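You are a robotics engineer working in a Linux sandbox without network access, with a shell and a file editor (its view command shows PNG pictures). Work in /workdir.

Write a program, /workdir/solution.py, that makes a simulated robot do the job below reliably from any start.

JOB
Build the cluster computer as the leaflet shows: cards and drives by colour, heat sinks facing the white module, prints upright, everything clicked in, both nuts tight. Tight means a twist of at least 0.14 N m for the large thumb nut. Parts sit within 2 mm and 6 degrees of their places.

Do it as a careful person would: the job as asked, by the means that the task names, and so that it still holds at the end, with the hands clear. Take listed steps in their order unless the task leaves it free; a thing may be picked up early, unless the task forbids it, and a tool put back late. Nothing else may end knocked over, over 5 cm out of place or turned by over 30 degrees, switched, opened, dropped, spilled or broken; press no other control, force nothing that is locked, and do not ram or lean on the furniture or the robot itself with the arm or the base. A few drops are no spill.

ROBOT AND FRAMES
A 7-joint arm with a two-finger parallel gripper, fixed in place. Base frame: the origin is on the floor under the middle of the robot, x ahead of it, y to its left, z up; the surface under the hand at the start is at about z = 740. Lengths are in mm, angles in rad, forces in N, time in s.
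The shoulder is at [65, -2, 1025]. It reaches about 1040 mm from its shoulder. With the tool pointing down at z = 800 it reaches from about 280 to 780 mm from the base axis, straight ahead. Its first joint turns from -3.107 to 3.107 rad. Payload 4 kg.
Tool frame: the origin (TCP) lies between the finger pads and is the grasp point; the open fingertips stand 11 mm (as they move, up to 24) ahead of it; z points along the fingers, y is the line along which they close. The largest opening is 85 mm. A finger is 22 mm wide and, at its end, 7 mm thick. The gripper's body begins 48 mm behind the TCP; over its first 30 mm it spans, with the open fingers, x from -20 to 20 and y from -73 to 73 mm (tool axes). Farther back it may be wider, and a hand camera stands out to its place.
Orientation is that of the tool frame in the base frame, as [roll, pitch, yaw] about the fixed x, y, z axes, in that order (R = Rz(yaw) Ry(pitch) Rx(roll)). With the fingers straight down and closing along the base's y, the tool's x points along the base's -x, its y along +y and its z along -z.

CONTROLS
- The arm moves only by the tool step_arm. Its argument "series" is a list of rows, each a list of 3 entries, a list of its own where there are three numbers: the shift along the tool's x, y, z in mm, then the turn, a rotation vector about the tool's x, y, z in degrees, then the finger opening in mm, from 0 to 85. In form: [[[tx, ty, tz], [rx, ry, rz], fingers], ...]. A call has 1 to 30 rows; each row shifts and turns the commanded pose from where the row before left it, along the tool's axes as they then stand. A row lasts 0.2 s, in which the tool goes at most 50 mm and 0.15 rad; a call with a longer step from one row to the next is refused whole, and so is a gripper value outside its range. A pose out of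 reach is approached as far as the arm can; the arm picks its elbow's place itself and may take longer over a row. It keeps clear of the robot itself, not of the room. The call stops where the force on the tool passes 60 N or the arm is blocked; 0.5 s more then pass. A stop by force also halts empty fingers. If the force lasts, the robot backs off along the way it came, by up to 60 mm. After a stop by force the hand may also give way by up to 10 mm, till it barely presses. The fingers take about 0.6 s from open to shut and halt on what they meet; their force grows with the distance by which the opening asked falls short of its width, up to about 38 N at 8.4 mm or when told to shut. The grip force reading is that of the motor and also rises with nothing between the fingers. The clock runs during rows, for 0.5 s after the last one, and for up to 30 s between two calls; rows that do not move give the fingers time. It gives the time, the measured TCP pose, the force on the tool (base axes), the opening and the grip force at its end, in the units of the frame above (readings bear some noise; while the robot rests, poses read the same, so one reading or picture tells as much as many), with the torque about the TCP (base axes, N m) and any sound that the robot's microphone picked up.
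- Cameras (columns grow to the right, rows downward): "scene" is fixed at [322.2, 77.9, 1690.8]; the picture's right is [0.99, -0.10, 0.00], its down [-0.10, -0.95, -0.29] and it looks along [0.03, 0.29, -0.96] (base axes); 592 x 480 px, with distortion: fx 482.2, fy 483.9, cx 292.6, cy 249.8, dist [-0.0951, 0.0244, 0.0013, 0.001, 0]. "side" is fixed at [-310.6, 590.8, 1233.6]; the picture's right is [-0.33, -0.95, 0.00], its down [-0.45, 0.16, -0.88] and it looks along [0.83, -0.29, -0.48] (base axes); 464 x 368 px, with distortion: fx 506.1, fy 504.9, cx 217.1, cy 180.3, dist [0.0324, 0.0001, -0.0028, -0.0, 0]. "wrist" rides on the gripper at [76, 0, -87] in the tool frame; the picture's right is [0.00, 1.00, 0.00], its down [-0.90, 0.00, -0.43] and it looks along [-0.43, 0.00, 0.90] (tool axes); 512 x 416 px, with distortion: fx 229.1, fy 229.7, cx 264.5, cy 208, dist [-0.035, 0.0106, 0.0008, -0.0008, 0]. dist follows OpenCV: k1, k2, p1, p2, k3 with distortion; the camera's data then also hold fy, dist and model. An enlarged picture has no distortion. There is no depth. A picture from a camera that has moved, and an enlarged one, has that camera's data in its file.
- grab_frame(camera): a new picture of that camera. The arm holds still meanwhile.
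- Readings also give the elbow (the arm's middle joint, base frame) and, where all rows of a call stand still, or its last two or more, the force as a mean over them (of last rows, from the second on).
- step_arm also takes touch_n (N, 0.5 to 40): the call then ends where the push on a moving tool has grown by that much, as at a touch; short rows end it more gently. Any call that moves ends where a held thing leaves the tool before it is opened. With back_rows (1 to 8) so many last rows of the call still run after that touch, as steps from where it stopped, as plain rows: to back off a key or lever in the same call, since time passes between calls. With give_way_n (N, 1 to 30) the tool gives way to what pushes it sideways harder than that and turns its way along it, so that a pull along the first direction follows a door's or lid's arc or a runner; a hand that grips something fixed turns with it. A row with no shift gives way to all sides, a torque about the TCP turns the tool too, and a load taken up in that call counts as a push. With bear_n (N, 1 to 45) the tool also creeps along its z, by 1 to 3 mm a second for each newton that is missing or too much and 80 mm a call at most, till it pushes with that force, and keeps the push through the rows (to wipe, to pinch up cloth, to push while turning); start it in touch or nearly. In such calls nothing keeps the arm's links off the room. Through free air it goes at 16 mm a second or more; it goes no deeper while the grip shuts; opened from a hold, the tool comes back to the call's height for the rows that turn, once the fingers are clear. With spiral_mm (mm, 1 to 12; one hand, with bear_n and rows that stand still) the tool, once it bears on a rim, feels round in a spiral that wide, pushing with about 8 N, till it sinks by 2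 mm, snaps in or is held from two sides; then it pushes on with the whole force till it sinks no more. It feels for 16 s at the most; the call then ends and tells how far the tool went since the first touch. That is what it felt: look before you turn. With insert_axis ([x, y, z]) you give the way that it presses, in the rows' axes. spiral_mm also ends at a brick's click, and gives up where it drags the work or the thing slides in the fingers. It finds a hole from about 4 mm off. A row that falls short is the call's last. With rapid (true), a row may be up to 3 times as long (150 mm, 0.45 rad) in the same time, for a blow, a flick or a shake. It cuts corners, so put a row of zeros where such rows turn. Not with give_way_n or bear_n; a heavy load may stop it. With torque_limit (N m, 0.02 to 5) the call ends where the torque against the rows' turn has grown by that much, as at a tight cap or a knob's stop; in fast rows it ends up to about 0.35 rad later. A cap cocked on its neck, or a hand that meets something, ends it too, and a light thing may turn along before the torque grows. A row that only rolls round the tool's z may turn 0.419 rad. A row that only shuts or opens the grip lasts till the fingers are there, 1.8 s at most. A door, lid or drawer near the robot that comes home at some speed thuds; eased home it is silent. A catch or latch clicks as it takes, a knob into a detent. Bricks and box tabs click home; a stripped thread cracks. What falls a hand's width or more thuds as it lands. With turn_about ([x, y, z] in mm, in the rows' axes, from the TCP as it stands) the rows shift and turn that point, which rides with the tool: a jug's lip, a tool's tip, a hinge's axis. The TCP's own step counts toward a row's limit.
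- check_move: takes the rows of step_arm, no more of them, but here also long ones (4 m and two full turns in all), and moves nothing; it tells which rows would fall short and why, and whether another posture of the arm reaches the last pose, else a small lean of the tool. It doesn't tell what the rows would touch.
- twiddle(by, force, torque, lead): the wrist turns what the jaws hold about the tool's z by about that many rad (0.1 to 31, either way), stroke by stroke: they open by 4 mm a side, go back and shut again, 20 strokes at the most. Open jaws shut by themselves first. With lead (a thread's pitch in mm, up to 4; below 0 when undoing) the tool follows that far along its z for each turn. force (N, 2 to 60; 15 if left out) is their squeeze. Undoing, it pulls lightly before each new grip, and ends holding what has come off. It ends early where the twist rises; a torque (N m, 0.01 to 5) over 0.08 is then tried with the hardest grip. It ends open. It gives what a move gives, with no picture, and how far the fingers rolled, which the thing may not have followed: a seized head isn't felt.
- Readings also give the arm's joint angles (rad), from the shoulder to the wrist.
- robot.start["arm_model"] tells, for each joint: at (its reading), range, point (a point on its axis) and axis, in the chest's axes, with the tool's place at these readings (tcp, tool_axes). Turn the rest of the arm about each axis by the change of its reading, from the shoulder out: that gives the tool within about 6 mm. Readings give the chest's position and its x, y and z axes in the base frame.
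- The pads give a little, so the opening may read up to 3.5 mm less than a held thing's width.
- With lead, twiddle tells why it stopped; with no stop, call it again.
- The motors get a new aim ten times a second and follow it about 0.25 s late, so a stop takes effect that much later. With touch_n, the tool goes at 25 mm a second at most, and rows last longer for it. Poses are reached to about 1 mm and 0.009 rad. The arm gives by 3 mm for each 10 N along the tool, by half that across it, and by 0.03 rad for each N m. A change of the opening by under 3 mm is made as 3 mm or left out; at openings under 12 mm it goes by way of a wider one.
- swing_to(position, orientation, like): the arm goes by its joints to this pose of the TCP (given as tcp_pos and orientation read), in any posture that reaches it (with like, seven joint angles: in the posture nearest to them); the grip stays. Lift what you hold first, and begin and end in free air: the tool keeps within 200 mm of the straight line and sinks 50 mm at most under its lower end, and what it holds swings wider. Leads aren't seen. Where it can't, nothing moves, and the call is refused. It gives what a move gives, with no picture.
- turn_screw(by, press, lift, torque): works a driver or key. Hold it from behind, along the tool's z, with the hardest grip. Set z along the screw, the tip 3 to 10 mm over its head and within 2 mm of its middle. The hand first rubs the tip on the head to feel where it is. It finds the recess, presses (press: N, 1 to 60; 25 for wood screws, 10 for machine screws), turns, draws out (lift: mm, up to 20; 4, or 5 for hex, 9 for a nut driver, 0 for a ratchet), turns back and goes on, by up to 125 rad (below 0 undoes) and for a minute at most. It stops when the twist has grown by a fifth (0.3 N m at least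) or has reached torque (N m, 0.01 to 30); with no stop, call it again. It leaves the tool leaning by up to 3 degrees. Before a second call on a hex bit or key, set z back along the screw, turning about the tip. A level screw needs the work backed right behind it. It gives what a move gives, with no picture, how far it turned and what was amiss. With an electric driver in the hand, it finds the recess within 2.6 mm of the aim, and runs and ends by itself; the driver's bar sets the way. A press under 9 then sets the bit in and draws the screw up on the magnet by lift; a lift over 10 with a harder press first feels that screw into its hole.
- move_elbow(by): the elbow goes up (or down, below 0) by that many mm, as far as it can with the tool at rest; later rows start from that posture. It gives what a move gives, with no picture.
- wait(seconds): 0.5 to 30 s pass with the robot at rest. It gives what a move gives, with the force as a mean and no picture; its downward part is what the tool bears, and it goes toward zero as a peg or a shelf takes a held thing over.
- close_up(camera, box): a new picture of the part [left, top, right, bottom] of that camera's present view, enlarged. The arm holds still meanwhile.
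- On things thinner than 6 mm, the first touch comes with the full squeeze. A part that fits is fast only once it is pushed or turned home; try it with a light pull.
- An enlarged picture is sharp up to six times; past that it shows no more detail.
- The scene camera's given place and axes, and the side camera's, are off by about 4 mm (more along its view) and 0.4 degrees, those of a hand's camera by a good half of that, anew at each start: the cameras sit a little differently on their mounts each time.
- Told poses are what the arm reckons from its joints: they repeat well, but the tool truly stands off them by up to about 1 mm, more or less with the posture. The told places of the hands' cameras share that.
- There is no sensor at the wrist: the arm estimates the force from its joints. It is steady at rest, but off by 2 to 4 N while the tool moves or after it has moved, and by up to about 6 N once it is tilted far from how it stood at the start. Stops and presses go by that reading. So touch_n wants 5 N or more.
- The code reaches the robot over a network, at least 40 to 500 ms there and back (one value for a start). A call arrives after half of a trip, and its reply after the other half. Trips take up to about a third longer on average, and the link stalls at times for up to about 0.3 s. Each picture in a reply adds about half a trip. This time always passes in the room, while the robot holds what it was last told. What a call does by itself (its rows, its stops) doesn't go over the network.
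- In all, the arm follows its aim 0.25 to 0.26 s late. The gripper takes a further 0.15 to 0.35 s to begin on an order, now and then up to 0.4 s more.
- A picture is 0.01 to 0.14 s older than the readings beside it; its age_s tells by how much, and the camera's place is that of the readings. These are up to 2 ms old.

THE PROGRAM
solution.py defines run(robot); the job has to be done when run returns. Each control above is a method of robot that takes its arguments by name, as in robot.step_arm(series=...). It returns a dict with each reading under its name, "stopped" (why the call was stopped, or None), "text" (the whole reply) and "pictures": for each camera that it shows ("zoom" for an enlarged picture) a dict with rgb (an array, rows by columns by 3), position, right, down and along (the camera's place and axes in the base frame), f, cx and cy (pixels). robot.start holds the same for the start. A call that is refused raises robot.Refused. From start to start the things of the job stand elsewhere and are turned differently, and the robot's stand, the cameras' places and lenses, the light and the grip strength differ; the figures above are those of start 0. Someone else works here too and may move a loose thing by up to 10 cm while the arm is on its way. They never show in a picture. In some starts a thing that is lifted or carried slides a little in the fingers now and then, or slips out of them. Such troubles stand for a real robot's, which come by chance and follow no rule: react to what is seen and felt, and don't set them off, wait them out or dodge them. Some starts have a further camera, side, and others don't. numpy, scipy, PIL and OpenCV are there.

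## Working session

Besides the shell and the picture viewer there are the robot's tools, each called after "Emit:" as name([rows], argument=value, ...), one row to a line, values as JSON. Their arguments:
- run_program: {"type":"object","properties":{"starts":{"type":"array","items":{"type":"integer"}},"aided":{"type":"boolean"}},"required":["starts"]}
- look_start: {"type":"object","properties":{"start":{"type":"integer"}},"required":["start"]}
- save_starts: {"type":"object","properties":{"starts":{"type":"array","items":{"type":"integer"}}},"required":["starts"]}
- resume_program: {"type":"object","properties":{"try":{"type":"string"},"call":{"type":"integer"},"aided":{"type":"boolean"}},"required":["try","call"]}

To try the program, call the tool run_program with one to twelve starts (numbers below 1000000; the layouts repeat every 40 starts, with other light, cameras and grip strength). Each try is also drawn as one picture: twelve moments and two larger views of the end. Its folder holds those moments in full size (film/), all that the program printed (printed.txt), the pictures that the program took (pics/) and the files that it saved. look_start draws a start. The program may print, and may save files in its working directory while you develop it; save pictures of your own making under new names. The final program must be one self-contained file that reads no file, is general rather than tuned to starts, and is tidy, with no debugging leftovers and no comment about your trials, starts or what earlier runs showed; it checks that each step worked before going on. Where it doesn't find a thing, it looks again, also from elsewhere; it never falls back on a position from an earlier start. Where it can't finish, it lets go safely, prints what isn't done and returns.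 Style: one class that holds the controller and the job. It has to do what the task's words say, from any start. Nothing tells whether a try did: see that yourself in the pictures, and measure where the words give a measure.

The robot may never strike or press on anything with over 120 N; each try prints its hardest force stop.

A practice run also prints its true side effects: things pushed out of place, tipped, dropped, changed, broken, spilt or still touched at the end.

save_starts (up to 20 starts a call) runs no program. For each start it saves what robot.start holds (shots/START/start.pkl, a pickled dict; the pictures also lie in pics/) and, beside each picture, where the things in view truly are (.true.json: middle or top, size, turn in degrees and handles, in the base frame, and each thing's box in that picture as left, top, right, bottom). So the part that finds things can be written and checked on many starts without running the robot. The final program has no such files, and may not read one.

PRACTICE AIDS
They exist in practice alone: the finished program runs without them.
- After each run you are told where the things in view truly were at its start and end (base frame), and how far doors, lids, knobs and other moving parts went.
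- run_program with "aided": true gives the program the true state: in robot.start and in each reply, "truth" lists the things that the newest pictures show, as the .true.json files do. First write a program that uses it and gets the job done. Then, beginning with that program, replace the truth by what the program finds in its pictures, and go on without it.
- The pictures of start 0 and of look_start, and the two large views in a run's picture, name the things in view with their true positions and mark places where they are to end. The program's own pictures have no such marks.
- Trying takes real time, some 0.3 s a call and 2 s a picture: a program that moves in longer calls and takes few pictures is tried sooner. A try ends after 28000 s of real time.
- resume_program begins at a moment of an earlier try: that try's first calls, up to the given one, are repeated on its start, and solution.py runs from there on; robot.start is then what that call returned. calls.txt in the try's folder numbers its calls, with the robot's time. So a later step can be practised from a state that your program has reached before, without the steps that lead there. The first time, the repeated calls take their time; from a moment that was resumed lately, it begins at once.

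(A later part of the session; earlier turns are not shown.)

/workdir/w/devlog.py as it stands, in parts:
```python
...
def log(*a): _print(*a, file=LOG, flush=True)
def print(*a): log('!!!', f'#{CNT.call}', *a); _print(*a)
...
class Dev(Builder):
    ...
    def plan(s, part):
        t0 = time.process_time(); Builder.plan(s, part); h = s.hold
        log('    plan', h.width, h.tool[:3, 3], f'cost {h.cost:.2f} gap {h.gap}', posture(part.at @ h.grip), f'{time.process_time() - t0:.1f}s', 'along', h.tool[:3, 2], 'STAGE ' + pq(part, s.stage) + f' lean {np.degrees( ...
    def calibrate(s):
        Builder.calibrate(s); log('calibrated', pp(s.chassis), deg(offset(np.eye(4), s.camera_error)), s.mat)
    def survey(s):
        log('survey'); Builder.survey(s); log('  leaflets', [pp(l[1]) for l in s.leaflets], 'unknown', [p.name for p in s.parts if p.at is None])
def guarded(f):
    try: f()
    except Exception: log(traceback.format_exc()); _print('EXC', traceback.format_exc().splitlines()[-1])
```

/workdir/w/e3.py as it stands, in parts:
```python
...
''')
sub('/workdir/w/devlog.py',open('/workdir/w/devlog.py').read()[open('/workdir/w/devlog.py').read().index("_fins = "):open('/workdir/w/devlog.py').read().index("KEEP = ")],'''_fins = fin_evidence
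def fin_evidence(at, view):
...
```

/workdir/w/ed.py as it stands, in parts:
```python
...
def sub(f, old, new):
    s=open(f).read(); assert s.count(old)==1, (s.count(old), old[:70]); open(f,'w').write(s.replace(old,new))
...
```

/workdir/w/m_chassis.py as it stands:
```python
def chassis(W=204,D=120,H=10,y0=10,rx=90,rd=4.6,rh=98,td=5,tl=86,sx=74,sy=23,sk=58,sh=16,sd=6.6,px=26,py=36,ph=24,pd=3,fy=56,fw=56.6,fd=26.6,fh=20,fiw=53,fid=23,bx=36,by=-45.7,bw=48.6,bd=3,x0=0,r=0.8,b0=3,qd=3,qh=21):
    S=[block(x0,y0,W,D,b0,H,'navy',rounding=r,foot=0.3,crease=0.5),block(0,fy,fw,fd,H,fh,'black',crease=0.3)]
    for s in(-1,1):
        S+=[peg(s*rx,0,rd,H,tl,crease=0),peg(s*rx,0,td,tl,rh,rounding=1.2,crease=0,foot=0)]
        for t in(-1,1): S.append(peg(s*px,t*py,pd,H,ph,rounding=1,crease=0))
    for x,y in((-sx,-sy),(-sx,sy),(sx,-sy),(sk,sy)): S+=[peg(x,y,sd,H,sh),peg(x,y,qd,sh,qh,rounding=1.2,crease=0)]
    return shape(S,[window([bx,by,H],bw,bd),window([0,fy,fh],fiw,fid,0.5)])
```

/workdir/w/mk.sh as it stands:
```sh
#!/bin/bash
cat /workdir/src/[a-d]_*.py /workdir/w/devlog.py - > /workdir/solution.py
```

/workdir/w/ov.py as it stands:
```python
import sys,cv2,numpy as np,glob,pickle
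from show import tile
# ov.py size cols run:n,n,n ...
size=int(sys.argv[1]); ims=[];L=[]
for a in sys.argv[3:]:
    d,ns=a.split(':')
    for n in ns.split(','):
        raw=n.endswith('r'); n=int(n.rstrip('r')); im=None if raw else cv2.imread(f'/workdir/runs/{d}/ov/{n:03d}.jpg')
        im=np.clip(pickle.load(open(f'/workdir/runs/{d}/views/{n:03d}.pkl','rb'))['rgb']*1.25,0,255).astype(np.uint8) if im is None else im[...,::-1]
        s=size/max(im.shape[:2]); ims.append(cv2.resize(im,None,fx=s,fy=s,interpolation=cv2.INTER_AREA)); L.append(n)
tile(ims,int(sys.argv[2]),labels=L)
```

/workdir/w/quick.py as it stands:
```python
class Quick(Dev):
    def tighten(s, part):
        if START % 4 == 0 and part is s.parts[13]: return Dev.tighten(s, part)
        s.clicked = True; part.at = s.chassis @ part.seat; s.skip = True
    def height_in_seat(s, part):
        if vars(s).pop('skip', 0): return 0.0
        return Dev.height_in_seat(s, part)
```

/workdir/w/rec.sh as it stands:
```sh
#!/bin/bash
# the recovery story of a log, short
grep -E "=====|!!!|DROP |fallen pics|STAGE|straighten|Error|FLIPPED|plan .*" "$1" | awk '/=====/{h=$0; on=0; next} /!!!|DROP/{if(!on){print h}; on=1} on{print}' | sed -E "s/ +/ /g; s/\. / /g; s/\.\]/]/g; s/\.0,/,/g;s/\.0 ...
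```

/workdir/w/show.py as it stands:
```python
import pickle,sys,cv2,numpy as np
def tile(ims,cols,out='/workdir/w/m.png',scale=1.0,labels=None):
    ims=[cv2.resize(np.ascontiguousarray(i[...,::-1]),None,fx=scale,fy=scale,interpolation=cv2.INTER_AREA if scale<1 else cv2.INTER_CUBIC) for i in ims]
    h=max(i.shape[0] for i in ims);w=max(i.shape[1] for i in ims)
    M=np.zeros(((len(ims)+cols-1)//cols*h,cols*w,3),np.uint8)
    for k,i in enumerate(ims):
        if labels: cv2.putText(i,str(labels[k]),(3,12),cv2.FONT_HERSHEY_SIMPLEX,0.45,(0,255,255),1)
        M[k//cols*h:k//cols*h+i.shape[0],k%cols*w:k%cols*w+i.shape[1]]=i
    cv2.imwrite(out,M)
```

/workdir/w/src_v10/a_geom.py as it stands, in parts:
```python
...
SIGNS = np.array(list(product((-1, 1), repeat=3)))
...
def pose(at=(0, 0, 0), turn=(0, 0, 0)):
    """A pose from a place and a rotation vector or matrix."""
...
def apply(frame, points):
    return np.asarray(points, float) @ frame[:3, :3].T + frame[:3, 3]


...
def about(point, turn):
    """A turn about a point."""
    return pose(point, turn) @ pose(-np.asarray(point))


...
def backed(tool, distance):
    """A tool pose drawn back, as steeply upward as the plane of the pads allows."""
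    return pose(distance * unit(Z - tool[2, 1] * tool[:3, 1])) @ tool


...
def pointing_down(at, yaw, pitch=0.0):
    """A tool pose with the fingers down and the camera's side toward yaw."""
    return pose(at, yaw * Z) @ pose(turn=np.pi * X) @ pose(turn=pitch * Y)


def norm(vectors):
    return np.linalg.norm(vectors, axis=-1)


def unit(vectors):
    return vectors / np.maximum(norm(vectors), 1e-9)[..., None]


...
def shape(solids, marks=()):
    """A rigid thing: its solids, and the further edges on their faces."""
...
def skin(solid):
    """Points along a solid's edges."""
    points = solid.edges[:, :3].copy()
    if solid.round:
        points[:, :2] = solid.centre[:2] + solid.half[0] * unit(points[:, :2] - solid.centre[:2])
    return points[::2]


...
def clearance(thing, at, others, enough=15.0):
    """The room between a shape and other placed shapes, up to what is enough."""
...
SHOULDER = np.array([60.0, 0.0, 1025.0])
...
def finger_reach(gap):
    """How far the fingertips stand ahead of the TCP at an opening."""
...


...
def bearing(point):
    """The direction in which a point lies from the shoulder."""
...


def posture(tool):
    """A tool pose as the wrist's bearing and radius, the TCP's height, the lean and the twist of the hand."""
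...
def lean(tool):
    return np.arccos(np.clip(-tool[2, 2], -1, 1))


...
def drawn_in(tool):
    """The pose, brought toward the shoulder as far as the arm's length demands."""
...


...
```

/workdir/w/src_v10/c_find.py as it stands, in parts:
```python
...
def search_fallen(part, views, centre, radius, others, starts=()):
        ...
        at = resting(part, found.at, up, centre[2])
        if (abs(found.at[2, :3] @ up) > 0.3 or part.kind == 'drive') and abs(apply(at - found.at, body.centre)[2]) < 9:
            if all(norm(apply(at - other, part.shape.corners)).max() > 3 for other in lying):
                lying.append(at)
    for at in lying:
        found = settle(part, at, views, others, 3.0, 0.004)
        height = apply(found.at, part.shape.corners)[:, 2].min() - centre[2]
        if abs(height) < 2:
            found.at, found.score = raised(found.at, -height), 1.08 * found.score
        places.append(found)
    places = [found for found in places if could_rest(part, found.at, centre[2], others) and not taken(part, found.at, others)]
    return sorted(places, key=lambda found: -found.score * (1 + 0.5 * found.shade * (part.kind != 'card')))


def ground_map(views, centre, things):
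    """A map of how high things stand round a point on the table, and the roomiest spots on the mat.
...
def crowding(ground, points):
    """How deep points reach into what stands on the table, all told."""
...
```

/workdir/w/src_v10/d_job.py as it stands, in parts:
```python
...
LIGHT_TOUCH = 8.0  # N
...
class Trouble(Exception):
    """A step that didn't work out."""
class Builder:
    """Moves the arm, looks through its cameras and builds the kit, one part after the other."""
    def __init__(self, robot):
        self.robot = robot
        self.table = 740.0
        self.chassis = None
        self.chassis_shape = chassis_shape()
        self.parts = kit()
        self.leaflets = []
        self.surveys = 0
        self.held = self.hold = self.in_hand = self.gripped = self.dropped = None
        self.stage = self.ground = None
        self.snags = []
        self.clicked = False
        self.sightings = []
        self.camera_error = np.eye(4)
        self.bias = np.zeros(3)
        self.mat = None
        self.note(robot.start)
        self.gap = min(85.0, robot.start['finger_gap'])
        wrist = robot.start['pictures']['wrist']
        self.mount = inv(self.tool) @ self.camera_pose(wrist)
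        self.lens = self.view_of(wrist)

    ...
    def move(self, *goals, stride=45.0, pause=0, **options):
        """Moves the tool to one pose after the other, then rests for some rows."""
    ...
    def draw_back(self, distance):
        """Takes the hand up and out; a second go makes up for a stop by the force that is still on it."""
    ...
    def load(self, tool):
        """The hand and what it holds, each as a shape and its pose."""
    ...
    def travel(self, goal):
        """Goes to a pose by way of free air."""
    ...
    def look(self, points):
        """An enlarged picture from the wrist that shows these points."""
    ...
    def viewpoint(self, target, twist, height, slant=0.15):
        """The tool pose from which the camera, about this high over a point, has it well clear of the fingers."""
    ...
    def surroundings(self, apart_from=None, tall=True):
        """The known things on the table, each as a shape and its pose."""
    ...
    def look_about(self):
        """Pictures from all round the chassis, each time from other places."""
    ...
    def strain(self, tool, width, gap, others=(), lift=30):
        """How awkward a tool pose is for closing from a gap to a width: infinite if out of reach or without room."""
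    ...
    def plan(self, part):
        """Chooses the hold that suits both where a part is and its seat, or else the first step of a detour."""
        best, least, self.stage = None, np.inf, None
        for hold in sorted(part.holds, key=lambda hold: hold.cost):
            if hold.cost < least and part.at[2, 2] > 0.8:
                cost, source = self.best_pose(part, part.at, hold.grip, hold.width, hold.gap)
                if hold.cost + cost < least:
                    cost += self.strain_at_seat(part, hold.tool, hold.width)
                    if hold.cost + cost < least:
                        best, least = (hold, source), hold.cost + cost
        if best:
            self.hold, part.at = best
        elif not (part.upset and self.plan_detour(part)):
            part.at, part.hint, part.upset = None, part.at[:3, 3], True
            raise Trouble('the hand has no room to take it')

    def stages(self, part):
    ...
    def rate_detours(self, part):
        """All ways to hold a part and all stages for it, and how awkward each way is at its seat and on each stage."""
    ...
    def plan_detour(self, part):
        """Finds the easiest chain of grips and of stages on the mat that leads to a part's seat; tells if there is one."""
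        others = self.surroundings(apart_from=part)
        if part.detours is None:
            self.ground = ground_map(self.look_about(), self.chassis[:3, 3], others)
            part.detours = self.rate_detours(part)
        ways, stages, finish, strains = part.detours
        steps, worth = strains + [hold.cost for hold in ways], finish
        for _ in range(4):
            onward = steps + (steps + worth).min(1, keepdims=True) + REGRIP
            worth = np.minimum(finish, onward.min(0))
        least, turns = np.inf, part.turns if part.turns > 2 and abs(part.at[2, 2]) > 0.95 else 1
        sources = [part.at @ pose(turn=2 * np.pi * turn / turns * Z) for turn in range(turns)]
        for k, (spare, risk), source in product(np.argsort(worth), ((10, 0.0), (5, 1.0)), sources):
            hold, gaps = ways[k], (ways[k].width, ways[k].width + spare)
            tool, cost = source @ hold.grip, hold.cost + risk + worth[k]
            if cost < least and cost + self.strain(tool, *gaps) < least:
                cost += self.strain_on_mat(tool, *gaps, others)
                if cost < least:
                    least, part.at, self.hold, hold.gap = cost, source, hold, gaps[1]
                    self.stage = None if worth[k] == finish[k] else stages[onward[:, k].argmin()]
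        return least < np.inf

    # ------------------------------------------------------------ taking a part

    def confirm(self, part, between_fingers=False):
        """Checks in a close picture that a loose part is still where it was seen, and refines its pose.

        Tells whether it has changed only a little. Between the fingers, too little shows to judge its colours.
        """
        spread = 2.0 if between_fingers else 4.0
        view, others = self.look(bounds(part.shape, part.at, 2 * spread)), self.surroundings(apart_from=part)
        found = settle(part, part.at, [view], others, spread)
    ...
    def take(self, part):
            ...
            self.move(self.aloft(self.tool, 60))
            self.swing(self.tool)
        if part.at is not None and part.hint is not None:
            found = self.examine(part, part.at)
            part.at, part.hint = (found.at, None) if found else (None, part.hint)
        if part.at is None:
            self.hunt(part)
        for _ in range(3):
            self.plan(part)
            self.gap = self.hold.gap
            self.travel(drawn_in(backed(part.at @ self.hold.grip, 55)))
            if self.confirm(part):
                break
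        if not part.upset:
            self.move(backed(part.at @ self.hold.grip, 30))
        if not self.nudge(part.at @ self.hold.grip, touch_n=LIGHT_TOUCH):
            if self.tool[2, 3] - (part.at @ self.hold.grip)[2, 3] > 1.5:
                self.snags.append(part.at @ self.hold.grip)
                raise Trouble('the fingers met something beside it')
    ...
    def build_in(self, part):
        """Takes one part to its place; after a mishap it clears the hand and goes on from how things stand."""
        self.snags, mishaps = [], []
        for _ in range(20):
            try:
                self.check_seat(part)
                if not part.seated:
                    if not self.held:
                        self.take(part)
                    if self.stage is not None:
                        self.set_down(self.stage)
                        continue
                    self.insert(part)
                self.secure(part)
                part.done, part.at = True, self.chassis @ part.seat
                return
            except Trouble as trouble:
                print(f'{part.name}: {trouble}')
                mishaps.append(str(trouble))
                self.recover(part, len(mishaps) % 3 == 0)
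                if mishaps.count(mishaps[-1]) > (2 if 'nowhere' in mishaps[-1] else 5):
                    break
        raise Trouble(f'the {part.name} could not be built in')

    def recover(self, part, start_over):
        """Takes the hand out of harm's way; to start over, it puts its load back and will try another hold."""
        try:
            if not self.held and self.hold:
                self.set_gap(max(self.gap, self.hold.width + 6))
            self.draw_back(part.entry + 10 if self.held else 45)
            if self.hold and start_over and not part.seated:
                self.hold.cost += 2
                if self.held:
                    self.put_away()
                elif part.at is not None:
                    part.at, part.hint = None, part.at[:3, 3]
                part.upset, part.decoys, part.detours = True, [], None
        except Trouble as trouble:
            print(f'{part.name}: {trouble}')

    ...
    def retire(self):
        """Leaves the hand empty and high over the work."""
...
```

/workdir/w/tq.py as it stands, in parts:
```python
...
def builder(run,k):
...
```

View /workdir/w/m.png

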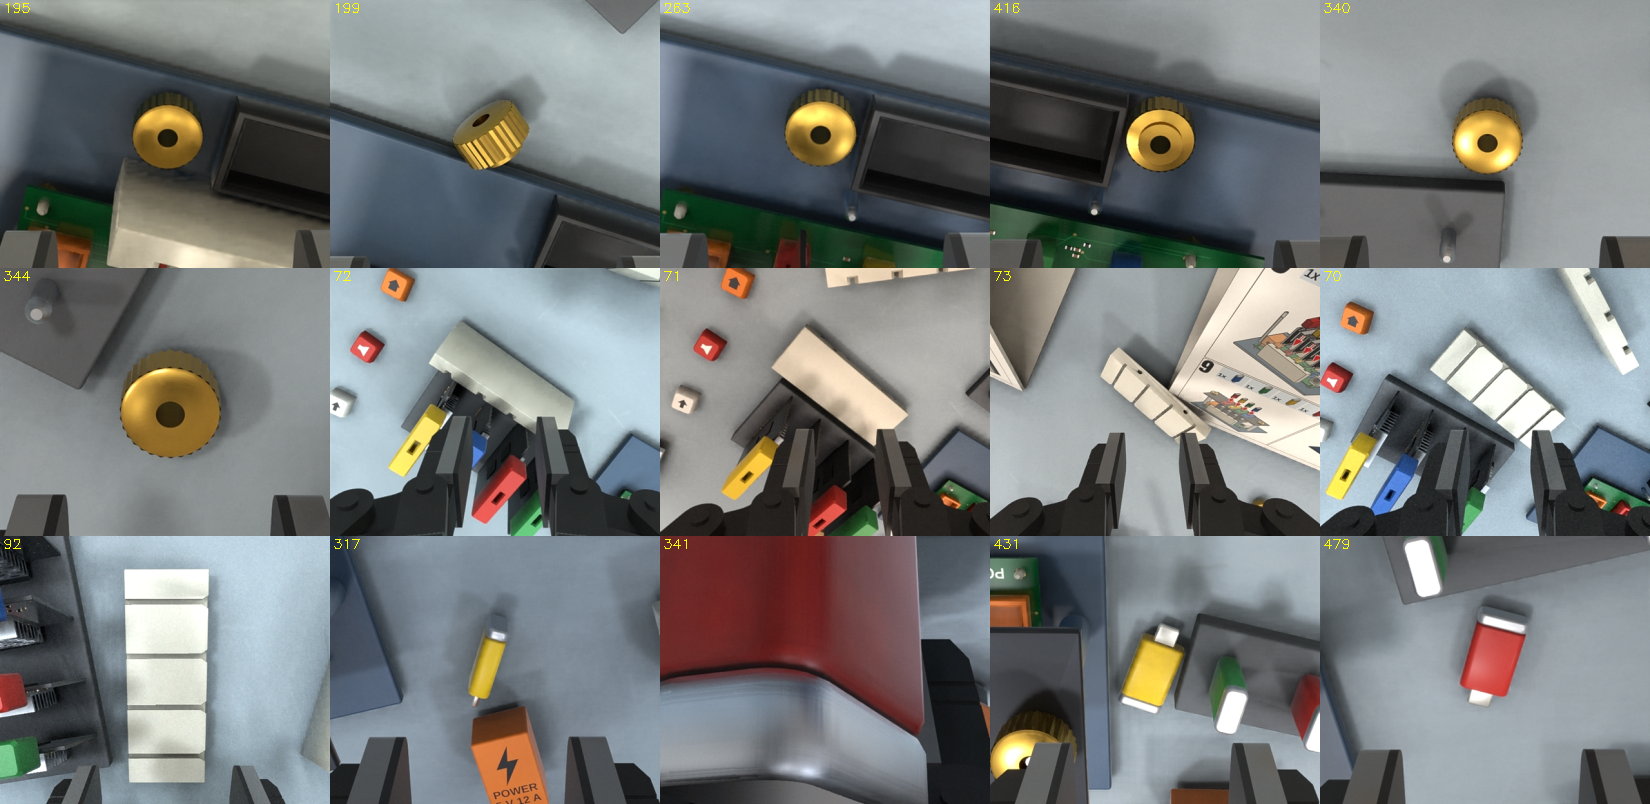

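```bash
cd /workdir; cat w/ed.py; cat > w/e32.py <<'EOF'
from ed import *
sub(C, "1.08 * found.score", "1.15 * found.score")
sub(D, '''        """Chooses the hold that suits both where a part is and its seat, or else the first step of a detour."""
''', '''        """Chooses a hold that suits both where a part is and its seat, or else a detour; tells if there is either."""
''')
sub(D, '''            self.hold, part.at = best
        elif not (part.upset and self.plan_detour(part)):
            part.at, part.hint, part.upset = None, part.at[:3, 3], True
            raise Trouble('the hand has no room to take it')
''', '''            self.hold, part.at = best
        return bool(best) or part.upset and self.plan_detour(part)
''')
sub(D, '''        if part.detours is None:
            self.ground = ground_map(self.look_about(), self.chassis[:3, 3], others)
            part.detours = self.rate_detours(part)
''', '''        if part.detours is None:
            self.ground = ground_map(self.look_about(), self.chassis[:3, 3], others)
            part.detours = self.rate_detours(part)
''')
sub(D, '''    # ------------------------------------------------------------ taking a part
''', '''    def plan_drag(self, part):
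        """The tool pose with shut fingers on top of a part, and a shift that takes it into the open; or None."""
        def hindrance(shift):
            stops = [pose(share * shift + 2 * Z) @ part.at for share in (0.15, 0.3, 0.5, 0.75, 1.0, 1.3)]
            return (sum(crowding(self.ground, apply(at, points)) / len(points) - 5 * clearance(part.shape, at, others, 3)
                        for at in stops) + abs(norm((middle + shift - SHOULDER)[:2]) - 500) / 5)

        others, body, points = self.surroundings(apart_from=part), part.shape.solids[0], part.shape.skin[::4]
        middle = apply(part.at, body.centre)
        top = middle + (body.half / np.maximum(abs(part.at[2, :3]), 0.01)).min() * Z
        shift = min((apply(pose(turn=way * np.pi / 8 * Z), 55 * X) for way in range(16)), key=hindrance)
        tilts = [0 * Z] + [apply(pose(turn=way * np.pi / 4 * Z), tilt * X) for tilt in (0.25, 0.5) for way in range(8)]
        best, least = None, np.inf
        for tilt, twist in product(tilts, np.arange(-6, 7) * np.pi / 8):
            tool = about(top, tilt) @ pointing_down(top + finger_reach(0) * Z, bearing(top) + twist)
            if 2 * lean(tool) < least:
                cost = self.strain(tool, 1, 0, others)
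                for share in (0.5, 1.0):
                    cost = cost if cost > least else max(cost, self.strain(pose(share * shift) @ tool, 1, 0, others))
                if cost < least:
                    best, least = (tool, shift), cost
        return best

    # ------------------------------------------------------------ taking a part

    def drag(self, part):
        """Draws a fallen part away from what it lies against."""
        plan = self.plan_drag(part) if part.spare and (part.at[2, 2] < 0.8 or not part.stand) else None
        if plan:
            tool, shift = plan
            self.gap = 0.0
            self.travel(drawn_in(backed(tool, 25)))
            self.move(backed(tool, -6), touch_n=LIGHT_TOUCH, stride=4)
            self.move(pose(shift) @ self.tool, stride=5, touch_n=2 * LIGHT_TOUCH)
            self.draw_back(45)
''')
sub(D, '''            self.plan(part)
            self.gap = self.hold.gap
''', '''            if self.stuck or not self.plan(part):
                if part.upset:
                    self.drag(part)
                part.at, part.hint, part.upset, self.stuck = None, part.at[:3, 3], True, False
                raise Trouble('the hand has no room to take it')
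            self.gap = self.hold.gap
''')
sub(D, '''        self.clicked = False
        self.sightings = []
''', '''        self.clicked = self.stuck = False
        self.sightings = []
''')
sub(D, '''        self.snags, mishaps = [], []
''', '''        self.snags, self.stuck, mishaps = [], False, []
''')
sub(D, '''                self.hold.cost += 2
                if self.held:
''', '''                self.hold.cost += 2
                self.stuck = part.upset and not self.held
                if self.held:
''')
EOF
cd w && python e32.py && cd .. && python - <<'EOF'
import re
s=open('/workdir/w/devlog.py').read()
s=s.replace("t0 = time.process_time(); Builder.plan(s, part); h = s.hold\n","t0 = time.process_time(); ok = Builder.plan(s, part); h = s.hold\n        if not ok: return ok\n")
s=s.replace("if s.stage is not None else '')\n","if s.stage is not None else '')\n        return ok\n    def plan_drag(s, part):\n        t0 = time.process_time(); r = Builder.plan_drag(s, part); log('    plan DRAG', r and (posture(r[0]), r[1].round()), f'{time.process_time() - t0:.1f}s'); return r\n")
open('/workdir/w/devlog.py','w').write(s)
EOF
cat > w/tdrag.py <<'EOF'
exec(open('/workdir/w/tq.py').read().split("if __name__")[0])
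for a in sys.argv[1:]:
    run,k,n=a.split(':'); k=int(k); b=builder(run,'c'+n); p=b.parts[k]
    F=[e for e in pickle.load(open(f'/workdir/runs/{run}/fallen.pkl','rb')) if e['views'][-1]<=int(n) and e['starts']][-1]
    p.at=F['best']; p.upset=True; t0=time.time(); r=b.plan_drag(p)
    print(a,(inv(b.chassis)@p.at)[:3,3].round(),p.at[2,:3].round(1),r and (posture(r[0]).round(2), (b.chassis[:3,:3].T@r[1]).round(), r[1].round()),f'{time.time()-t0:.0f}s',flush=True)
EOF
cd w; OMP_NUM_THREADS=1 python tdrag.py 032_start3005:13:215 032_start3014:13:219 032_start3030:13:283 032_start3021:14:436 032_start3021:3:93 032_start3009:3:92 032_start3019:4:91 032_start3024:4:133 032_start3028:17:451 032_start3007:17:379
```

```text
A,B,C,D=['/workdir/src/'+x for x in ('a_geom.py','b_parts.py','c_find.py','d_job.py')]
def sub(f, old, new):
    s=open(f).read(); assert s.count(old)==1, (s.count(old), old[:70]); open(f,'w').write(s.replace(old,new))
def between(f, a, b, new):
    s=open(f).read(); i=s.index(a); j=s.index(b,i+1); open(f,'w').write(s[:i]+new+s[j:])
032_start3005:13:215 [-45.  57.  10.] [-0. -0.  1.] (array([  1.  , 543.99, 785.84,  -0.  ,   0.  ,  -0.39]), array([18., 52.,  0.]), array([51., 21.,  0.])) 1s
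032_start3014:13:219 [-47.  76.  10.] [ 1.  0. -0.] (array([  1.21, 666.77, 784.02,  -0.  ,   0.  ,  -0.39]), array([52., 17.,  0.]), array([ 51., -21.,   0.])) 0s
032_start3030:13:283 [-37.  57.  10.] [ 0. -0.  1.] (array([  0.23, 468.05, 785.92,  -0.  ,   0.  ,  -0.39]), array([-21.,  51.,   0.]), array([51., 21.,  0.])) 1s
032_start3021:14:436 [39. 61. 22.] [ 0. -0. -1.] (array([  0.24, 553.32, 783.61,  -0.  ,   0.  ,  -0.39]), array([21., 51.,  0.]), array([ 51., -21.,   0.])) 0s
032_start3021:3:93 [-177.  279.   38.] [ 0.   0.6 -0.8] (array([  0.54, 681.62, 792.76,  -0.26,  -0.43,  -2.06]), array([  0., -55.,   0.]), array([-55.,   0.,   0.])) 0s
032_start3009:3:92 [-212.   69.    4.] [-0.  -0.5  0.9] (array([  1.24, 681.79, 796.74,   0.22,  -0.11,  -0.68]), array([40., 38.,  0.]), array([55.,  0.,  0.])) 0s
032_start3019:4:91 [-202.   69.    6.] [-0. -1.  0.] (array([  1.33, 640.51, 775.92,  -0.  ,   0.  ,  -0.79]), array([-51.,  20.,   0.]), array([-21.,  51.,   0.])) 0s
032_start3024:4:133 [-195.   37.    6.] [ 0.  1. -0.] (array([  1.28, 659.2 , 776.03,  -0.  ,   0.  ,  -1.18]), array([-21.,  51.,   0.]), array([21., 51.,  0.])) 0s
032_start3028:17:451 [-124.   -1.    5.] [ 1.  -0.1  0. ] (array([  0.86, 552.31, 772.18,   0.19,   0.16,  -1.45]), array([-11., -54.,   0.]), array([39., 39.,  0.])) 1s
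032_start3007:17:379 [147. -25.   9.] [ 0.  1. -0.] (array([  0.55, 480.03, 780.91,  -0.  ,  -0.  ,   1.18]), array([51., 20.,  0.]), array([ 51., -21.,   0.])) 0s
```

```bash
cd /workdir/w; python - <<'EOF'
from ed import *
sub(D, '''        others, body, points = self.surroundings(apart_from=part), part.shape.solids[0], part.shape.skin[::4]
''', '''        others, body = self.surroundings(apart_from=part), part.shape.solids[0]
        points = part.shape.skin[::4] + 12 * unit(part.shape.skin[::4] - part.shape.middle)
''')
EOF
OMP_NUM_THREADS=1 python tdrag.py 032_start3005:13:215 032_start3014:13:219 032_start3030:13:283 032_start3021:14:436 032_start3021:3:93 032_start3009:3:92 032_start3019:4:91 032_start3024:4:133 032_start3028:17:451 032_start3007:17:379
cat > res.sh <<'EOF'
#!/bin/bash
# res.sh run call part
(cat /workdir/w/quick.py; echo "def run(robot): b = Quick(robot, '$1/state_c$2'); guarded(lambda: (b.recover(b.parts[$3], False), b.build_in(b.parts[$3]), b.retire()))") | /workdir/w/mk.sh
EOF
chmod +x res.sh; ./res.sh 032_start3005 215 13
```

```text
032_start3005:13:215 [-45.  57.  10.] [-0. -0.  1.] (array([  1.  , 543.99, 785.84,  -0.  ,   0.  ,  -0.39]), array([18., 52.,  0.]), array([51., 21.,  0.])) 1s
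032_start3014:13:219 [-47.  76.  10.] [ 1.  0. -0.] (array([  1.21, 666.77, 784.02,  -0.  ,   0.  ,  -0.79]), array([42., 36.,  0.]), array([55.,  0.,  0.])) 0s
032_start3030:13:283 [-37.  57.  10.] [ 0. -0.  1.] (array([  0.23, 468.05, 785.92,  -0.  ,   0.  ,  -0.39]), array([-21.,  51.,   0.]), array([51., 21.,  0.])) 0s
032_start3021:14:436 [39. 61. 22.] [ 0. -0. -1.] (array([  0.24, 553.32, 783.61,  -0.  ,   0.  ,  -0.39]), array([21., 51.,  0.]), array([ 51., -21.,   0.])) 1s
032_start3021:3:93 [-177.  279.   38.] [ 0.   0.6 -0.8] (array([  0.54, 681.62, 792.76,  -0.26,  -0.43,  -2.06]), array([ 21., -51.,   0.]), array([-51., -21.,   0.])) 0s
032_start3009:3:92 [-212.   69.    4.] [-0.  -0.5  0.9] (array([  1.24, 681.79, 796.74,   0.22,  -0.11,  -0.68]), array([40., 38.,  0.]), array([55.,  0.,  0.])) 0s
032_start3019:4:91 [-202.   69.    6.] [-0. -1.  0.] (array([  1.33, 640.51, 775.92,  -0.  ,   0.  ,  -0.79]), array([-51.,  20.,   0.]), array([-21.,  51.,   0.])) 0s
032_start3024:4:133 [-195.   37.    6.] [ 0.  1. -0.] (array([  1.28, 659.2 , 776.03,  -0.  ,   0.  ,  -1.18]), array([-39.,  39.,   0.]), array([ 0., 55.,  0.])) 0s
032_start3028:17:451 [-124.   -1.    5.] [ 1.  -0.1  0. ] (array([  0.86, 552.31, 772.18,   0.19,   0.16,  -1.45]), array([-11., -54.,   0.]), array([39., 39.,  0.])) 1s
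032_start3007:17:379 [147. -25.   9.] [ 0.  1. -0.] (array([  0.55, 480.03, 780.91,  -0.  ,  -0.  ,   1.18]), array([51., 20.,  0.]), array([ 51., -21.,   0.])) 0s
```

Emit:
resume_program(try="032_start3005", call=215, aided=true)

```text
start 3005: the program ran to its end; ended at 1140 s after 164 calls; force stops 0; side effects: none; picture: runs/033_start3005/film.png
truly, at the start (base frame, mm): cluster chassis middle [347.0, 393.0, 789.0], turned -49.0 degrees; cream card guide middle [261.0, 579.0, 760.0], turned -60.0 degrees; cream card guide middle [297.0, 637.0, 760.0], turned -55.0 degrees; cooling fan middle [600.0, 344.0, 765.0], turned 109.0 degrees; silver pillar middle [375.0, 548.0, 785.0], turned -63.0 degrees; silver pillar middle [395.0, 509.0, 785.0], turned -63.0 degrees; black top plate middle [327.0, 205.0, 754.0], turned -55.0 degrees; green backplane middle [105.0, 409.0, 757.0], turned -16.0 degrees; orange power module middle [469.0, 198.0, 754.0], turned -48.0 degrees; white network module middle [466.0, 133.0, 754.0], turned -141.0 degrees; red compute card middle [195.0, 511.0, 782.0], turned -46.0 degrees; red flash drive middle [503.0, 275.0, 763.0], turned -66.0 degrees; yellow compute card middle [153.0, 554.0, 782.0], turned -46.0 degrees; yellow flash drive middle [529.0, 216.0, 763.0], turned -66.0 degrees; green compute card middle [216.0, 489.0, 782.0], turned -46.0 degrees; green flash drive middle [490.0, 304.0, 763.0], turned -66.0 degrees
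truly, at the end (base frame, mm): cluster chassis middle [347.0, 393.0, 789.0], turned -49.0 degrees; cream card guide middle [366.0, 410.0, 769.0], turned -48.0 degrees; cream card guide middle [297.0, 637.0, 760.0], turned -55.0 degrees; cooling fan middle [600.0, 344.0, 765.0], turned 109.0 degrees; silver pillar middle [400.0, 319.0, 786.0], turned -75.0 degrees; silver pillar middle [281.0, 454.0, 786.0], turned -47.0 degrees; black top plate middle [340.0, 386.0, 825.0], turned -48.0 degrees; green backplane middle [340.0, 387.0, 761.0], turned -49.0 degrees; orange power module middle [469.0, 198.0, 754.0], turned -48.0 degrees; white network module middle [466.0, 133.0, 754.0], turned -141.0 degrees; red compute card middle [195.0, 511.0, 782.0], turned -46.0 degrees; red flash drive middle [503.0, 275.0, 763.0], turned -66.0 degrees; yellow compute card middle [153.0, 554.0, 782.0], turned -46.0 degrees; yellow flash drive middle [529.0, 216.0, 763.0], turned -66.0 degrees; green compute card middle [350.0, 376.0, 798.0], turned -48.0 degrees; green flash drive middle [490.0, 304.0, 763.0], turned -66.0 degrees
nut: the hand has no room to take it
nut: the hand has no room to take it
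nut: the hand has no room to take it
nut: the hand has no room to take it
nut: the hand has no room to take it
nut: the hand has no room to take it
EXC <run_path>.Trouble: the nut could not be built in
```

```bash
cd /workdir; w/rec.sh runs/033_start3005/log.txt 170; grep -A8 "plan DRAG" runs/033_start3005/log.txt | head -40 | cut -c1-220
```

```text
===== 13 nut
!!! #254 nut: the hand has no room to take it
  258-265 0.67 (0.67/0.95) [353 458 755] up [ 0.21 -0.11 0.97] TRUE []
  267-271 0.74 (0.74/0.93) [353 459 756] up [-0.01 -0.01 1 ] TRUE []
 plan DRAG (array([ 1 , 544.98, 785.6 , -0 , 0 , -0.39]), array([51., 21., 0])) 0.6s
!!! #275 nut: the hand has no room to take it
  279-286 0.68 (0.68/0.98) [355 459 761] up [ 0.51 -0.17 0.84] TRUE []
  288-292 0.72 (0.72/0.92) [354 460 756] up [0.05 0.01 1 ] TRUE []
 plan DRAG (array([ 1 , 545.37, 785.6 , -0 , 0 , -0.39]), array([51., 21., 0])) 0.2s
!!! #296 nut: the hand has no room to take it
  300-307 0.69 (0.69/0.95) [355 461 755] up [ 0.08 -0.05 1 ] TRUE []
  309-313 0.68 (0.68/0.93) [354 460 756] up [ 0.02 -0.01 1 ] TRUE []
 plan DRAG (array([ 1 , 546.3 , 785.88, -0 , 0 , -0.39]), array([51., 21., 0])) 0.2s
!!! #317 nut: the hand has no room to take it
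  321-328 0.69 (0.69/0.97) [355 461 760] up [ 0.57 -0.11 0.82] TRUE []
  330-334 0.70 (0.70/0.93) [355 460 756] up [-0.03 0.03 1 ] TRUE []
 plan DRAG (array([ 1 , 546.43, 785.49, -0 , 0 , -0.39]), array([51., 21., 0])) 0.2s
!!! #356 nut: the hand has no room to take it
  360-367 0.70 (0.70/0.97) [356 461 760] up [0.52 0.14 0.84] TRUE []
  369-373 0.72 (0.72/0.92) [355 460 756] up [-0.02 -0.01 1 ] TRUE []
 plan DRAG (array([ 1 , 546.73, 785.92, -0 , 0 , -0.39]), array([51., 21., 0])) 0.2s
!!! #377 nut: the hand has no room to take it
    plan DRAG (array([  1.  , 544.01, 786.  ,  -0.  ,   0.  ,  -0.39]), array([51., 21.,  0.])) 0.6s
  #251 move [352.4 458.8 811.   35.    0. ] miss [ 0.91 -0.45  0.74 -0.02 -0.11  0.16]  F [1.3, 0.1, -1.0] gap 0.0 t=647.0 
  #252 says stopped in row 8: touch
  #252 move [352.4 458.8 780.   35.    0. ] miss [-0.07  0.08 -6.46 -0.02 -0.11  0.16] {'touch_n': 8.0} F [-0.9, 0.1, 0.3] gap 0.0 t=649.9 STOP
  #253 move [403.2 479.7 786.5  34.8   0.1] miss [ 0.4   0.46 -0.1   0.11  0.    0.  ] {'touch_n': 16.0} F [0.4, -0.5, -1.7] gap 0.0 t=653.2 
  #254 move [403.8 479.5 831.6  34.8   0.1] miss [-0.22 -0.1   0.    0.    0.23  0.06]  F [-0.2, 0.3, -1.5] gap 0.0 t=654.8 
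!!! #254 nut: the hand has no room to take it
== saved c254 at call 254 t=654.8 real 624 cpu 95 joints [0.688, 0.93, -0.539, 1.232, 0.48, 1.101, -0.653]
  #255 move [403.6 479.5 831.6  34.8   0.1] miss [ 0.06 -0.08  0.3  -0.06  0.    0.  ]  F [0.0, 0.6, -1.0] gap 26.0 t=656.6 
--
    plan DRAG (array([  1.  , 544.98, 785.6 ,  -0.  ,   0.  ,  -0.39]), array([51., 21.,  0.])) 0.6s
  #272 move [353.2 459.4 810.6  35.    0. ] miss [-0.16  0.16 -0.8  -0.09 -0.    0.17]  F [-0.5, -0.7, -0.8] gap 0.0 t=739.1 
  #273 says stopped in row 8: touch
  #273 move [353.2 459.4 779.6  35.    0. ] miss [-0.77  0.34 -6.8  -0.09 -0.11  0.17] {'touch_n': 8.0} F [-1.2, -0.5, 1.6] gap 0.0 t=741.8 STOP
  #274 move [403.6 479.7 786.4  34.8   0.1] miss [ 0.49  0.15  0.6  -0.   -0.    0.  ] {'touch_n': 16.0} F [-1.1, -0.1, -0.8] gap 0.0 t=745.0 
  #275 move [404.  479.9 830.8  34.8   0.1] miss [-0.35 -0.29 -0.5  -0.    0.11  0.  ]  F [-0.5, 1.2, -1.1] gap 0.0 t=746.6 
!!! #275 nut: the hand has no room to take it
== saved c275 at call 275 t=746.6 real 730 cpu 141 joints [0.712, 0.92, -0.489, 1.23, 0.435, 1.094, -0.627]
  #276 move [403.6 480.  831.3  34.8   0.1] miss [ 0.08  0.06  0.2  -0.   -0.    0.  ]  F [-0.4, 1.2, -1.1] gap 26.0 t=748.2 
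--
    plan DRAG (array([  1.  , 545.37, 785.6 ,  -0.  ,   0.  ,  -0.39]), array([51., 21.,  0.])) 0.2s
  #293 move [353.7 459.5 810.6  34.9   0. ] miss [ 0.53 -0.31 -0.4   0.21 -0.   -0.21]  F [-0.1, 0.5, 0.0] gap 0.0 t=833.1 
  #294 says stopped in row 8: touch
  #294 move [353.7 459.5 779.6  34.9   0. ] miss [-1.17 -0.15 -7.   -0.21  0.29  0.19] {'touch_n': 8.0} F [-0.4, -0.7, 0.6] gap 0.0 t=835.9 STOP
  #295 move [403.5 480.  786.6  34.7   0.4] miss [ 0.87  0.3   0.71  0.   -0.    0.  ] {'touch_n': 16.0} F [-0.2, 0.6, -0.8] gap 0.0 t=839.0 
  #296 move [404.3 480.4 830.9  34.7   0.4] miss [ 0.64  0.48 -0.9   0.11  0.11  0.06]  F [-0.7, 0.1, -1.0] gap 0.0 t=840.7 
!!! #296 nut: the hand has no room to take it
== saved c296 at call 296 t=840.7 real 845 cpu 192 joints [0.735, 0.908, -0.436, 1.234, 0.394, 1.077, -0.602]
  #297 move [405.1 480.4 831.8  34.7   0.4] miss [-0.05 -0.28  0.4  -0.11 -0.   -0.  ]  F [-0.7, 0.0, -1.1] gap 26.0 t=842.3 
--
    plan DRAG (array([  1.  , 546.3 , 785.88,  -0.  ,   0.  ,  -0.39]), array([51., 21.,  0.])) 0.2s
  #314 move [354.4 460.2 810.9  34.9   0. ] miss [ 0.35  0.12 -0.74  0.09 -0.11 -0.29]  F [-0.3, -0.4, 0.3] gap 0.0 t=907.1 
  #315 says stopped in row 8: touch
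  #315 move [354.4 460.2 779.9  34.9   0. ] miss [-0.28  0.66 -6.64 -0.02 -0.11  0.23] {'touch_n': 8.0} F [-1.2, -1.1, 1.3] gap 0.0 t=909.9 STOP
  #316 move [405.4 480.5 786.5  34.7   0.1] miss [ 0.1   0.01 -0.    0.11 -0.    0.  ] {'touch_n': 16.0} F [0.2, 0.0, -1.2] gap 0.0 t=913.1 
  #317 move [405.5 480.5 831.5  34.7   0.1] miss [-0.04 -0.71  0.1   0.    0.11 -0.  ]  F [-0.6, 0.7, 0.0] gap 0.0 t=914.7 
!!! #317 nut: the hand has no room to take it
== saved c317 at call 317 t=914.7 real 924 cpu 217 joints [0.754, 0.906, -0.394, 1.223, 0.347, 1.077, -0.569]
  #318 move [405.1 481.1 831.4  34.7   0.1] miss [ 0.08  0.06  0.4  -0.   -0.11  0.  ]  F [-0.5, 0.8, 0.2] gap 26.0 t=916.3 
--
```

```bash
cd /workdir/w; python - <<'EOF'
from ed import *
sub(D, '''            self.move(pose(shift) @ self.tool, stride=5, touch_n=2 * LIGHT_TOUCH)
''', '''            self.move(self.tool, self.tool, pose(shift) @ self.tool, stride=5, bear_n=10)
''')
EOF
cat > t_drag.py <<'EOF'
def run(robot):
    b = Dev(robot, '032_start3005/state_c215'); p = b.parts[13]
    def go():
        F = [e for e in pickle.load(open('/workdir/runs/032_start3005/fallen.pkl', 'rb')) if e['views'][-1] <= 215 and e['starts']][-1]
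        p.at = F['best']; b.drag(p); b.travel(b.viewpoint(p.at[:3, 3] + (25, 10, 0), 0, 230, 0.3)); b.look(p.at[:3, 3] + SIGNS * 70)
    guarded(go)
EOF
./mk.sh < t_drag.py
```

```text
(no output)
```

Emit:
resume_program(try="032_start3005", call=215, aided=true)

```text
start 3005: the program ran to its end; ended at 532 s after 6 calls; force stops 0; side effects: none; picture: runs/034_start3005/film.png
truly, at the start (base frame, mm): cluster chassis middle [347.0, 393.0, 789.0], turned -49.0 degrees; cream card guide middle [261.0, 579.0, 760.0], turned -60.0 degrees; cream card guide middle [297.0, 637.0, 760.0], turned -55.0 degrees; cooling fan middle [600.0, 344.0, 765.0], turned 109.0 degrees; silver pillar middle [375.0, 548.0, 785.0], turned -63.0 degrees; silver pillar middle [395.0, 509.0, 785.0], turned -63.0 degrees; black top plate middle [327.0, 205.0, 754.0], turned -55.0 degrees; green backplane middle [105.0, 409.0, 757.0], turned -16.0 degrees; orange power module middle [469.0, 198.0, 754.0], turned -48.0 degrees; white network module middle [466.0, 133.0, 754.0], turned -141.0 degrees; red compute card middle [195.0, 511.0, 782.0], turned -46.0 degrees; red flash drive middle [503.0, 275.0, 763.0], turned -66.0 degrees; yellow compute card middle [153.0, 554.0, 782.0], turned -46.0 degrees; yellow flash drive middle [529.0, 216.0, 763.0], turned -66.0 degrees; green compute card middle [216.0, 489.0, 782.0], turned -46.0 degrees; green flash drive middle [490.0, 304.0, 763.0], turned -66.0 degrees
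truly, at the end (base frame, mm): cluster chassis middle [347.0, 393.0, 789.0], turned -49.0 degrees; cream card guide middle [366.0, 410.0, 769.0], turned -48.0 degrees; cream card guide middle [297.0, 637.0, 760.0], turned -55.0 degrees; cooling fan middle [600.0, 344.0, 765.0], turned 109.0 degrees; silver pillar middle [400.0, 319.0, 786.0], turned -75.0 degrees; silver pillar middle [281.0, 454.0, 786.0], turned -47.0 degrees; black top plate middle [340.0, 386.0, 825.0], turned -48.0 degrees; green backplane middle [340.0, 387.0, 761.0], turned -49.0 degrees; orange power module middle [469.0, 198.0, 754.0], turned -48.0 degrees; white network module middle [466.0, 133.0, 754.0], turned -141.0 degrees; red compute card middle [195.0, 511.0, 782.0], turned -46.0 degrees; red flash drive middle [503.0, 275.0, 763.0], turned -66.0 degrees; yellow compute card middle [153.0, 554.0, 782.0], turned -46.0 degrees; yellow flash drive middle [529.0, 216.0, 763.0], turned -66.0 degrees; green compute card middle [350.0, 376.0, 798.0], turned -48.0 degrees; green flash drive middle [490.0, 304.0, 763.0], turned -66.0 degrees
```

```bash
cd /workdir; cut -c1-250 runs/034_start3005/log.txt; cd w; python ov.py 500 2 034_start3005:$(ls ../runs/034_start3005/views | tail -1 | cut -c1-3)r
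```

```text
    plan DRAG (array([  1.  , 543.99, 785.84,  -0.  ,   0.  ,  -0.39]), array([51., 21.,  0.])) 0.6s
  #216 move [352.4 458.7 810.8  35.    0. ] miss [ 0.06 -1.34 -0.89  0.32  0.11 -0.13]  F [-0.3, 1.3, -0.8] gap 0.0 t=520.7 
  #217 says stopped in row 8: touch
  #217 move [352.4 458.7 779.8  35.    0. ] miss [ 0.02  0.46 -6.99 -0.09 -0.29  0.38] {'touch_n': 8.0} F [-0.1, 0.4, -0.4] gap 0.0 t=523.5 STOP
  #218 move [403.5 479.4 786.8  34.6   0.3] miss [-0.36 -0.28 18.2   0.12  0.11 -0.06] {'bear_n': 10} F [0.4, 1.0, -0.2] gap 0.0 t=527.2 STOP
  #219 move [403.  479.4 813.6  34.7   0.2] miss [ 0.56 -0.49 -0.4  -0.06  0.06 -0.06]  F [0.9, 1.0, -1.6] gap 0.0 t=528.9 
  #220 move [373.8 463.5 893.5  55.9   0. ] miss [-0.16  0.18  0.06 -0.09  0.4  -0.02]  F [-0.1, 0.9, -1.7] gap 0.0 t=531.1 
```

View /workdir/w/m.png

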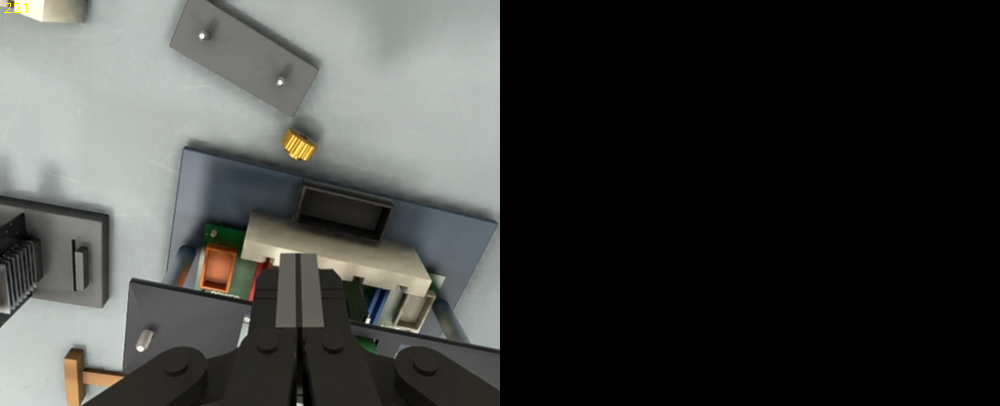

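```bash
cd /workdir; cat src/[a-d]_*.py | awk 'length>120{c++} END{print c}'; for f in src/*.py; do awk -v f=$f 'length>120{print f":"NR": "$0}' $f; done; sed -n 345,392p src/a_geom.py
```

```text
28
src/a_geom.py:146:     return SimpleNamespace(solids=solids, marks=list(marks), corners=corners, middle=middle, half=corners.max(0) - middle,
src/a_geom.py:386:     strength = peak * np.clip((contrast - 0.015) / 0.08, 0, 1) * np.sqrt(middle / slope.max(1, keepdims=True).clip(1e-6))
src/b_parts.py:112:                                     cost=cost + abs(pitch) / 30 + np.hypot(slide, shift) / 40 + bool(roll) + abs(roll) / 10))
src/b_parts.py:165:     text = np.array([(x, -9.5 + step * (-1) ** row, 28) for row, x in enumerate((-7.5, -6.5, -5.5, -4.5, 4.5, 5.5, 6.5, 7.5))
src/b_parts.py:204:             pinches(20, [3 * Z, 9 * Z]) + pinches(20, [7 * Z], X, cost=0.2) + pinches(12, [6 * Z], Z, cost=1.0), (Z, X, -Z))
src/c_find.py:55:         return ramp(np.hypot(tone[..., 1], tone[..., 2]), 0.07, 0.04) * ramp(light - 0.3 * (colour != 'mat'), -0.8, -0.55)
src/c_find.py:167:     """Over zero where a card shows stripes just if its heat sink faces the camera; zero where the picture can't tell."""
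src/c_find.py:239:     inverted = part.kind == 'guide' and part.upset and sum(guide_evidence(found.at, view, others)[1] for view in views) < -0.01
src/c_find.py:242:         found = fit(part.shape, found.at @ turn, best, others, (1, 1, 0.6 + 30 * tilt, tilt, tilt, spin), frame, (0.6, 0.3))
src/c_find.py:298:             shown = cv2.remap(colour_map(view, 'open'), np.float32(project(view, places))[None], None, cv2.INTER_NEAREST)[0]
src/c_find.py:303:                 columns, rows = (np.float32(view.centre[k]) + np.float32(view.f) * local[:, k] / local[:, 2] for k in (0, 1))
src/c_find.py:327:     places = corner + cell * np.c_[np.unravel_index(random.choice(chance.size, 1000, p=chance / chance.sum()), filled.shape)]
src/c_find.py:337:     return [pose(places[k], turns[k].as_matrix()) @ pose(-body.centre) for k in np.argsort(-ratings) if ratings[k] > 0.03]
src/c_find.py:368:                 and all(norm(apply(guess, part.shape.corners) - apply(at, part.shape.corners)).max() > 7 for guess in near)
src/c_find.py:395:     places = [found for found in places if could_rest(part, found.at, centre[2], others) and not taken(part, found.at, others)]
src/c_find.py:406:     heights = np.where(from_above(views, 'lit mat', corner, cell, count, [centre[2]])[0] > 0.4, 0, 20).astype(np.float32)
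src/d_job.py:270:         return [view for outward, left, twist in places for view in self.peer(apply(frame, (outward, left, 0)), twist, 400)]
src/d_job.py:304:         places = {name: search(part, [pose(part.stand * Z)], views, centre, radius, others) for name, part in places.items()}
src/d_job.py:319:                                if norm((found.at - part.at)[:3, 3]) > 30 and not taken(part, found.at, self.surroundings())]
src/d_job.py:336:             if found.score > 0.2 and len(tried) < 4 and all(norm(middle - other) > 20 + part.shape.radius / 2 for other in tried):
src/d_job.py:444:         strains = [[self.strain_on_mat(stage @ hold.tool, hold.width, hold.gap, others) for hold in ways] for stage in stages]
src/d_job.py:448:         """Finds the easiest chain of grips and of stages on the mat that leads to a part's seat; tells if there is one."""
src/d_job.py:474:             return (sum(crowding(self.ground, apply(at, points)) / len(points) - 5 * clearance(part.shape, at, others, 3)
src/d_job.py:593:         slid = max((fitted(0, down, pitch) for down in (0, 6) for pitch in (0, -0.2, 0.2)), key=lambda other: other.support)
src/d_job.py:597:             swung = max((fitted(*start) for start in product((0, -9, 9), (0, 8, 16), np.arange(-1.2, 1.25, 0.15))), key=rating)
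src/d_job.py:640:         view = self.look(np.vstack([around] + [bounds(part.shape, at, 3) for at in (self.tool @ self.in_hand, self.chassis @ seat)]))
src/d_job.py:754:         top = pointing_down((SLOTS['green'] * (part.kind == 'backplane'), 0, part.shape.corners[:, 2].max() + finger_reach(0)), 0)
src/d_job.py:777:             self.follow([self.tool @ pose(turn=share * roll * Z) for share in np.linspace(0, 1, 2 + int(abs(roll) / 0.4))])
            keep = np.delete(keep, near[hidden(there[near], eye, other.solids)])
    return keep


def edges_in_view(thing, at, view, others=()):
    """The visible samples of a shape's edges: places and directions in its frame, weights, and their numbers."""
    eye = apply(inv(at), view.camera[:3, 3])
    place, first, second = thing.edges[:, :3], thing.edges[:, 3:6], thing.edges[:, 6:9]
    rounding, outline, crease = thing.edges[:, 9:].T
    axis = place - rounding[:, None] * (first + second)
    ray = unit(eye - axis)
    a, b = (ray * first).sum(1), (ray * second).sum(1)
    both = (a > 0) & (b > 0)
    out = np.where(both[:, None], first + second, abs(b)[:, None] * first + abs(a)[:, None] * second)
    place = axis + rounding[:, None] * unit(out)
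    weight = np.where(both, crease, outline) * (np.maximum(a, b) > 0.04)
    keep = np.flatnonzero(weight > 0)
    keep = keep[in_sight(place[keep], at, view, others)]
    keep = keep[~hidden(place[keep], eye, thing.solids, own=True)]
    return place[keep], np.cross(first[keep], second[keep]), weight[keep], keep


def edge_search(thing, at, view, others, reach):
    """For each visible edge sample, the steps of colour found across it within reach (mm)."""
    place, along, weight, number = edges_in_view(thing, at, view, others)
    if len(place) < 4:
        return None
    points = apply(at, place)
    pixel = project(view, points)
    run = unit(project(view, apply(at, place + 0.1 * along)) - pixel)
    across = np.c_[-run[:, 1], run[:, 0]]
    scale = view.f / apply(inv(view.camera), points)[:, 2]
    span = int(min(reach * np.median(scale), 60)) + 4
    steps = np.arange(-span, span + 1.0)
    grid = pixel[:, None] + steps[None, :, None] * across[:, None]
    profile = sum(sample(view.image, grid + shift * run[:, None]) for shift in (-1.5, 0, 1.5)) / 3
    slope = norm(profile[:, 2:] - profile[:, :-2])
    left, middle, right = slope[:, :-2], slope[:, 1:-1], slope[:, 2:]
    peak = (middle > left) & (middle >= right)
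    where = steps[2:-2] + 0.5 * (left - right) / np.minimum(left - 2 * middle + right, -1e-9)
    contrast = middle / (profile[:, 2:-2].mean(2) + 25)
    strength = peak * np.clip((contrast - 0.015) / 0.08, 0, 1) * np.sqrt(middle / slope.max(1, keepdims=True).clip(1e-6))
    return SimpleNamespace(view=view, place=place, pixel=pixel, across=across, scale=scale, weight=weight,
                           where=where * peak, strength=strength, number=number)


def edge_errors(found, at, width):
    """Each sample's distance (mm) to the step that it most likely belongs to, and the trust in that."""
```

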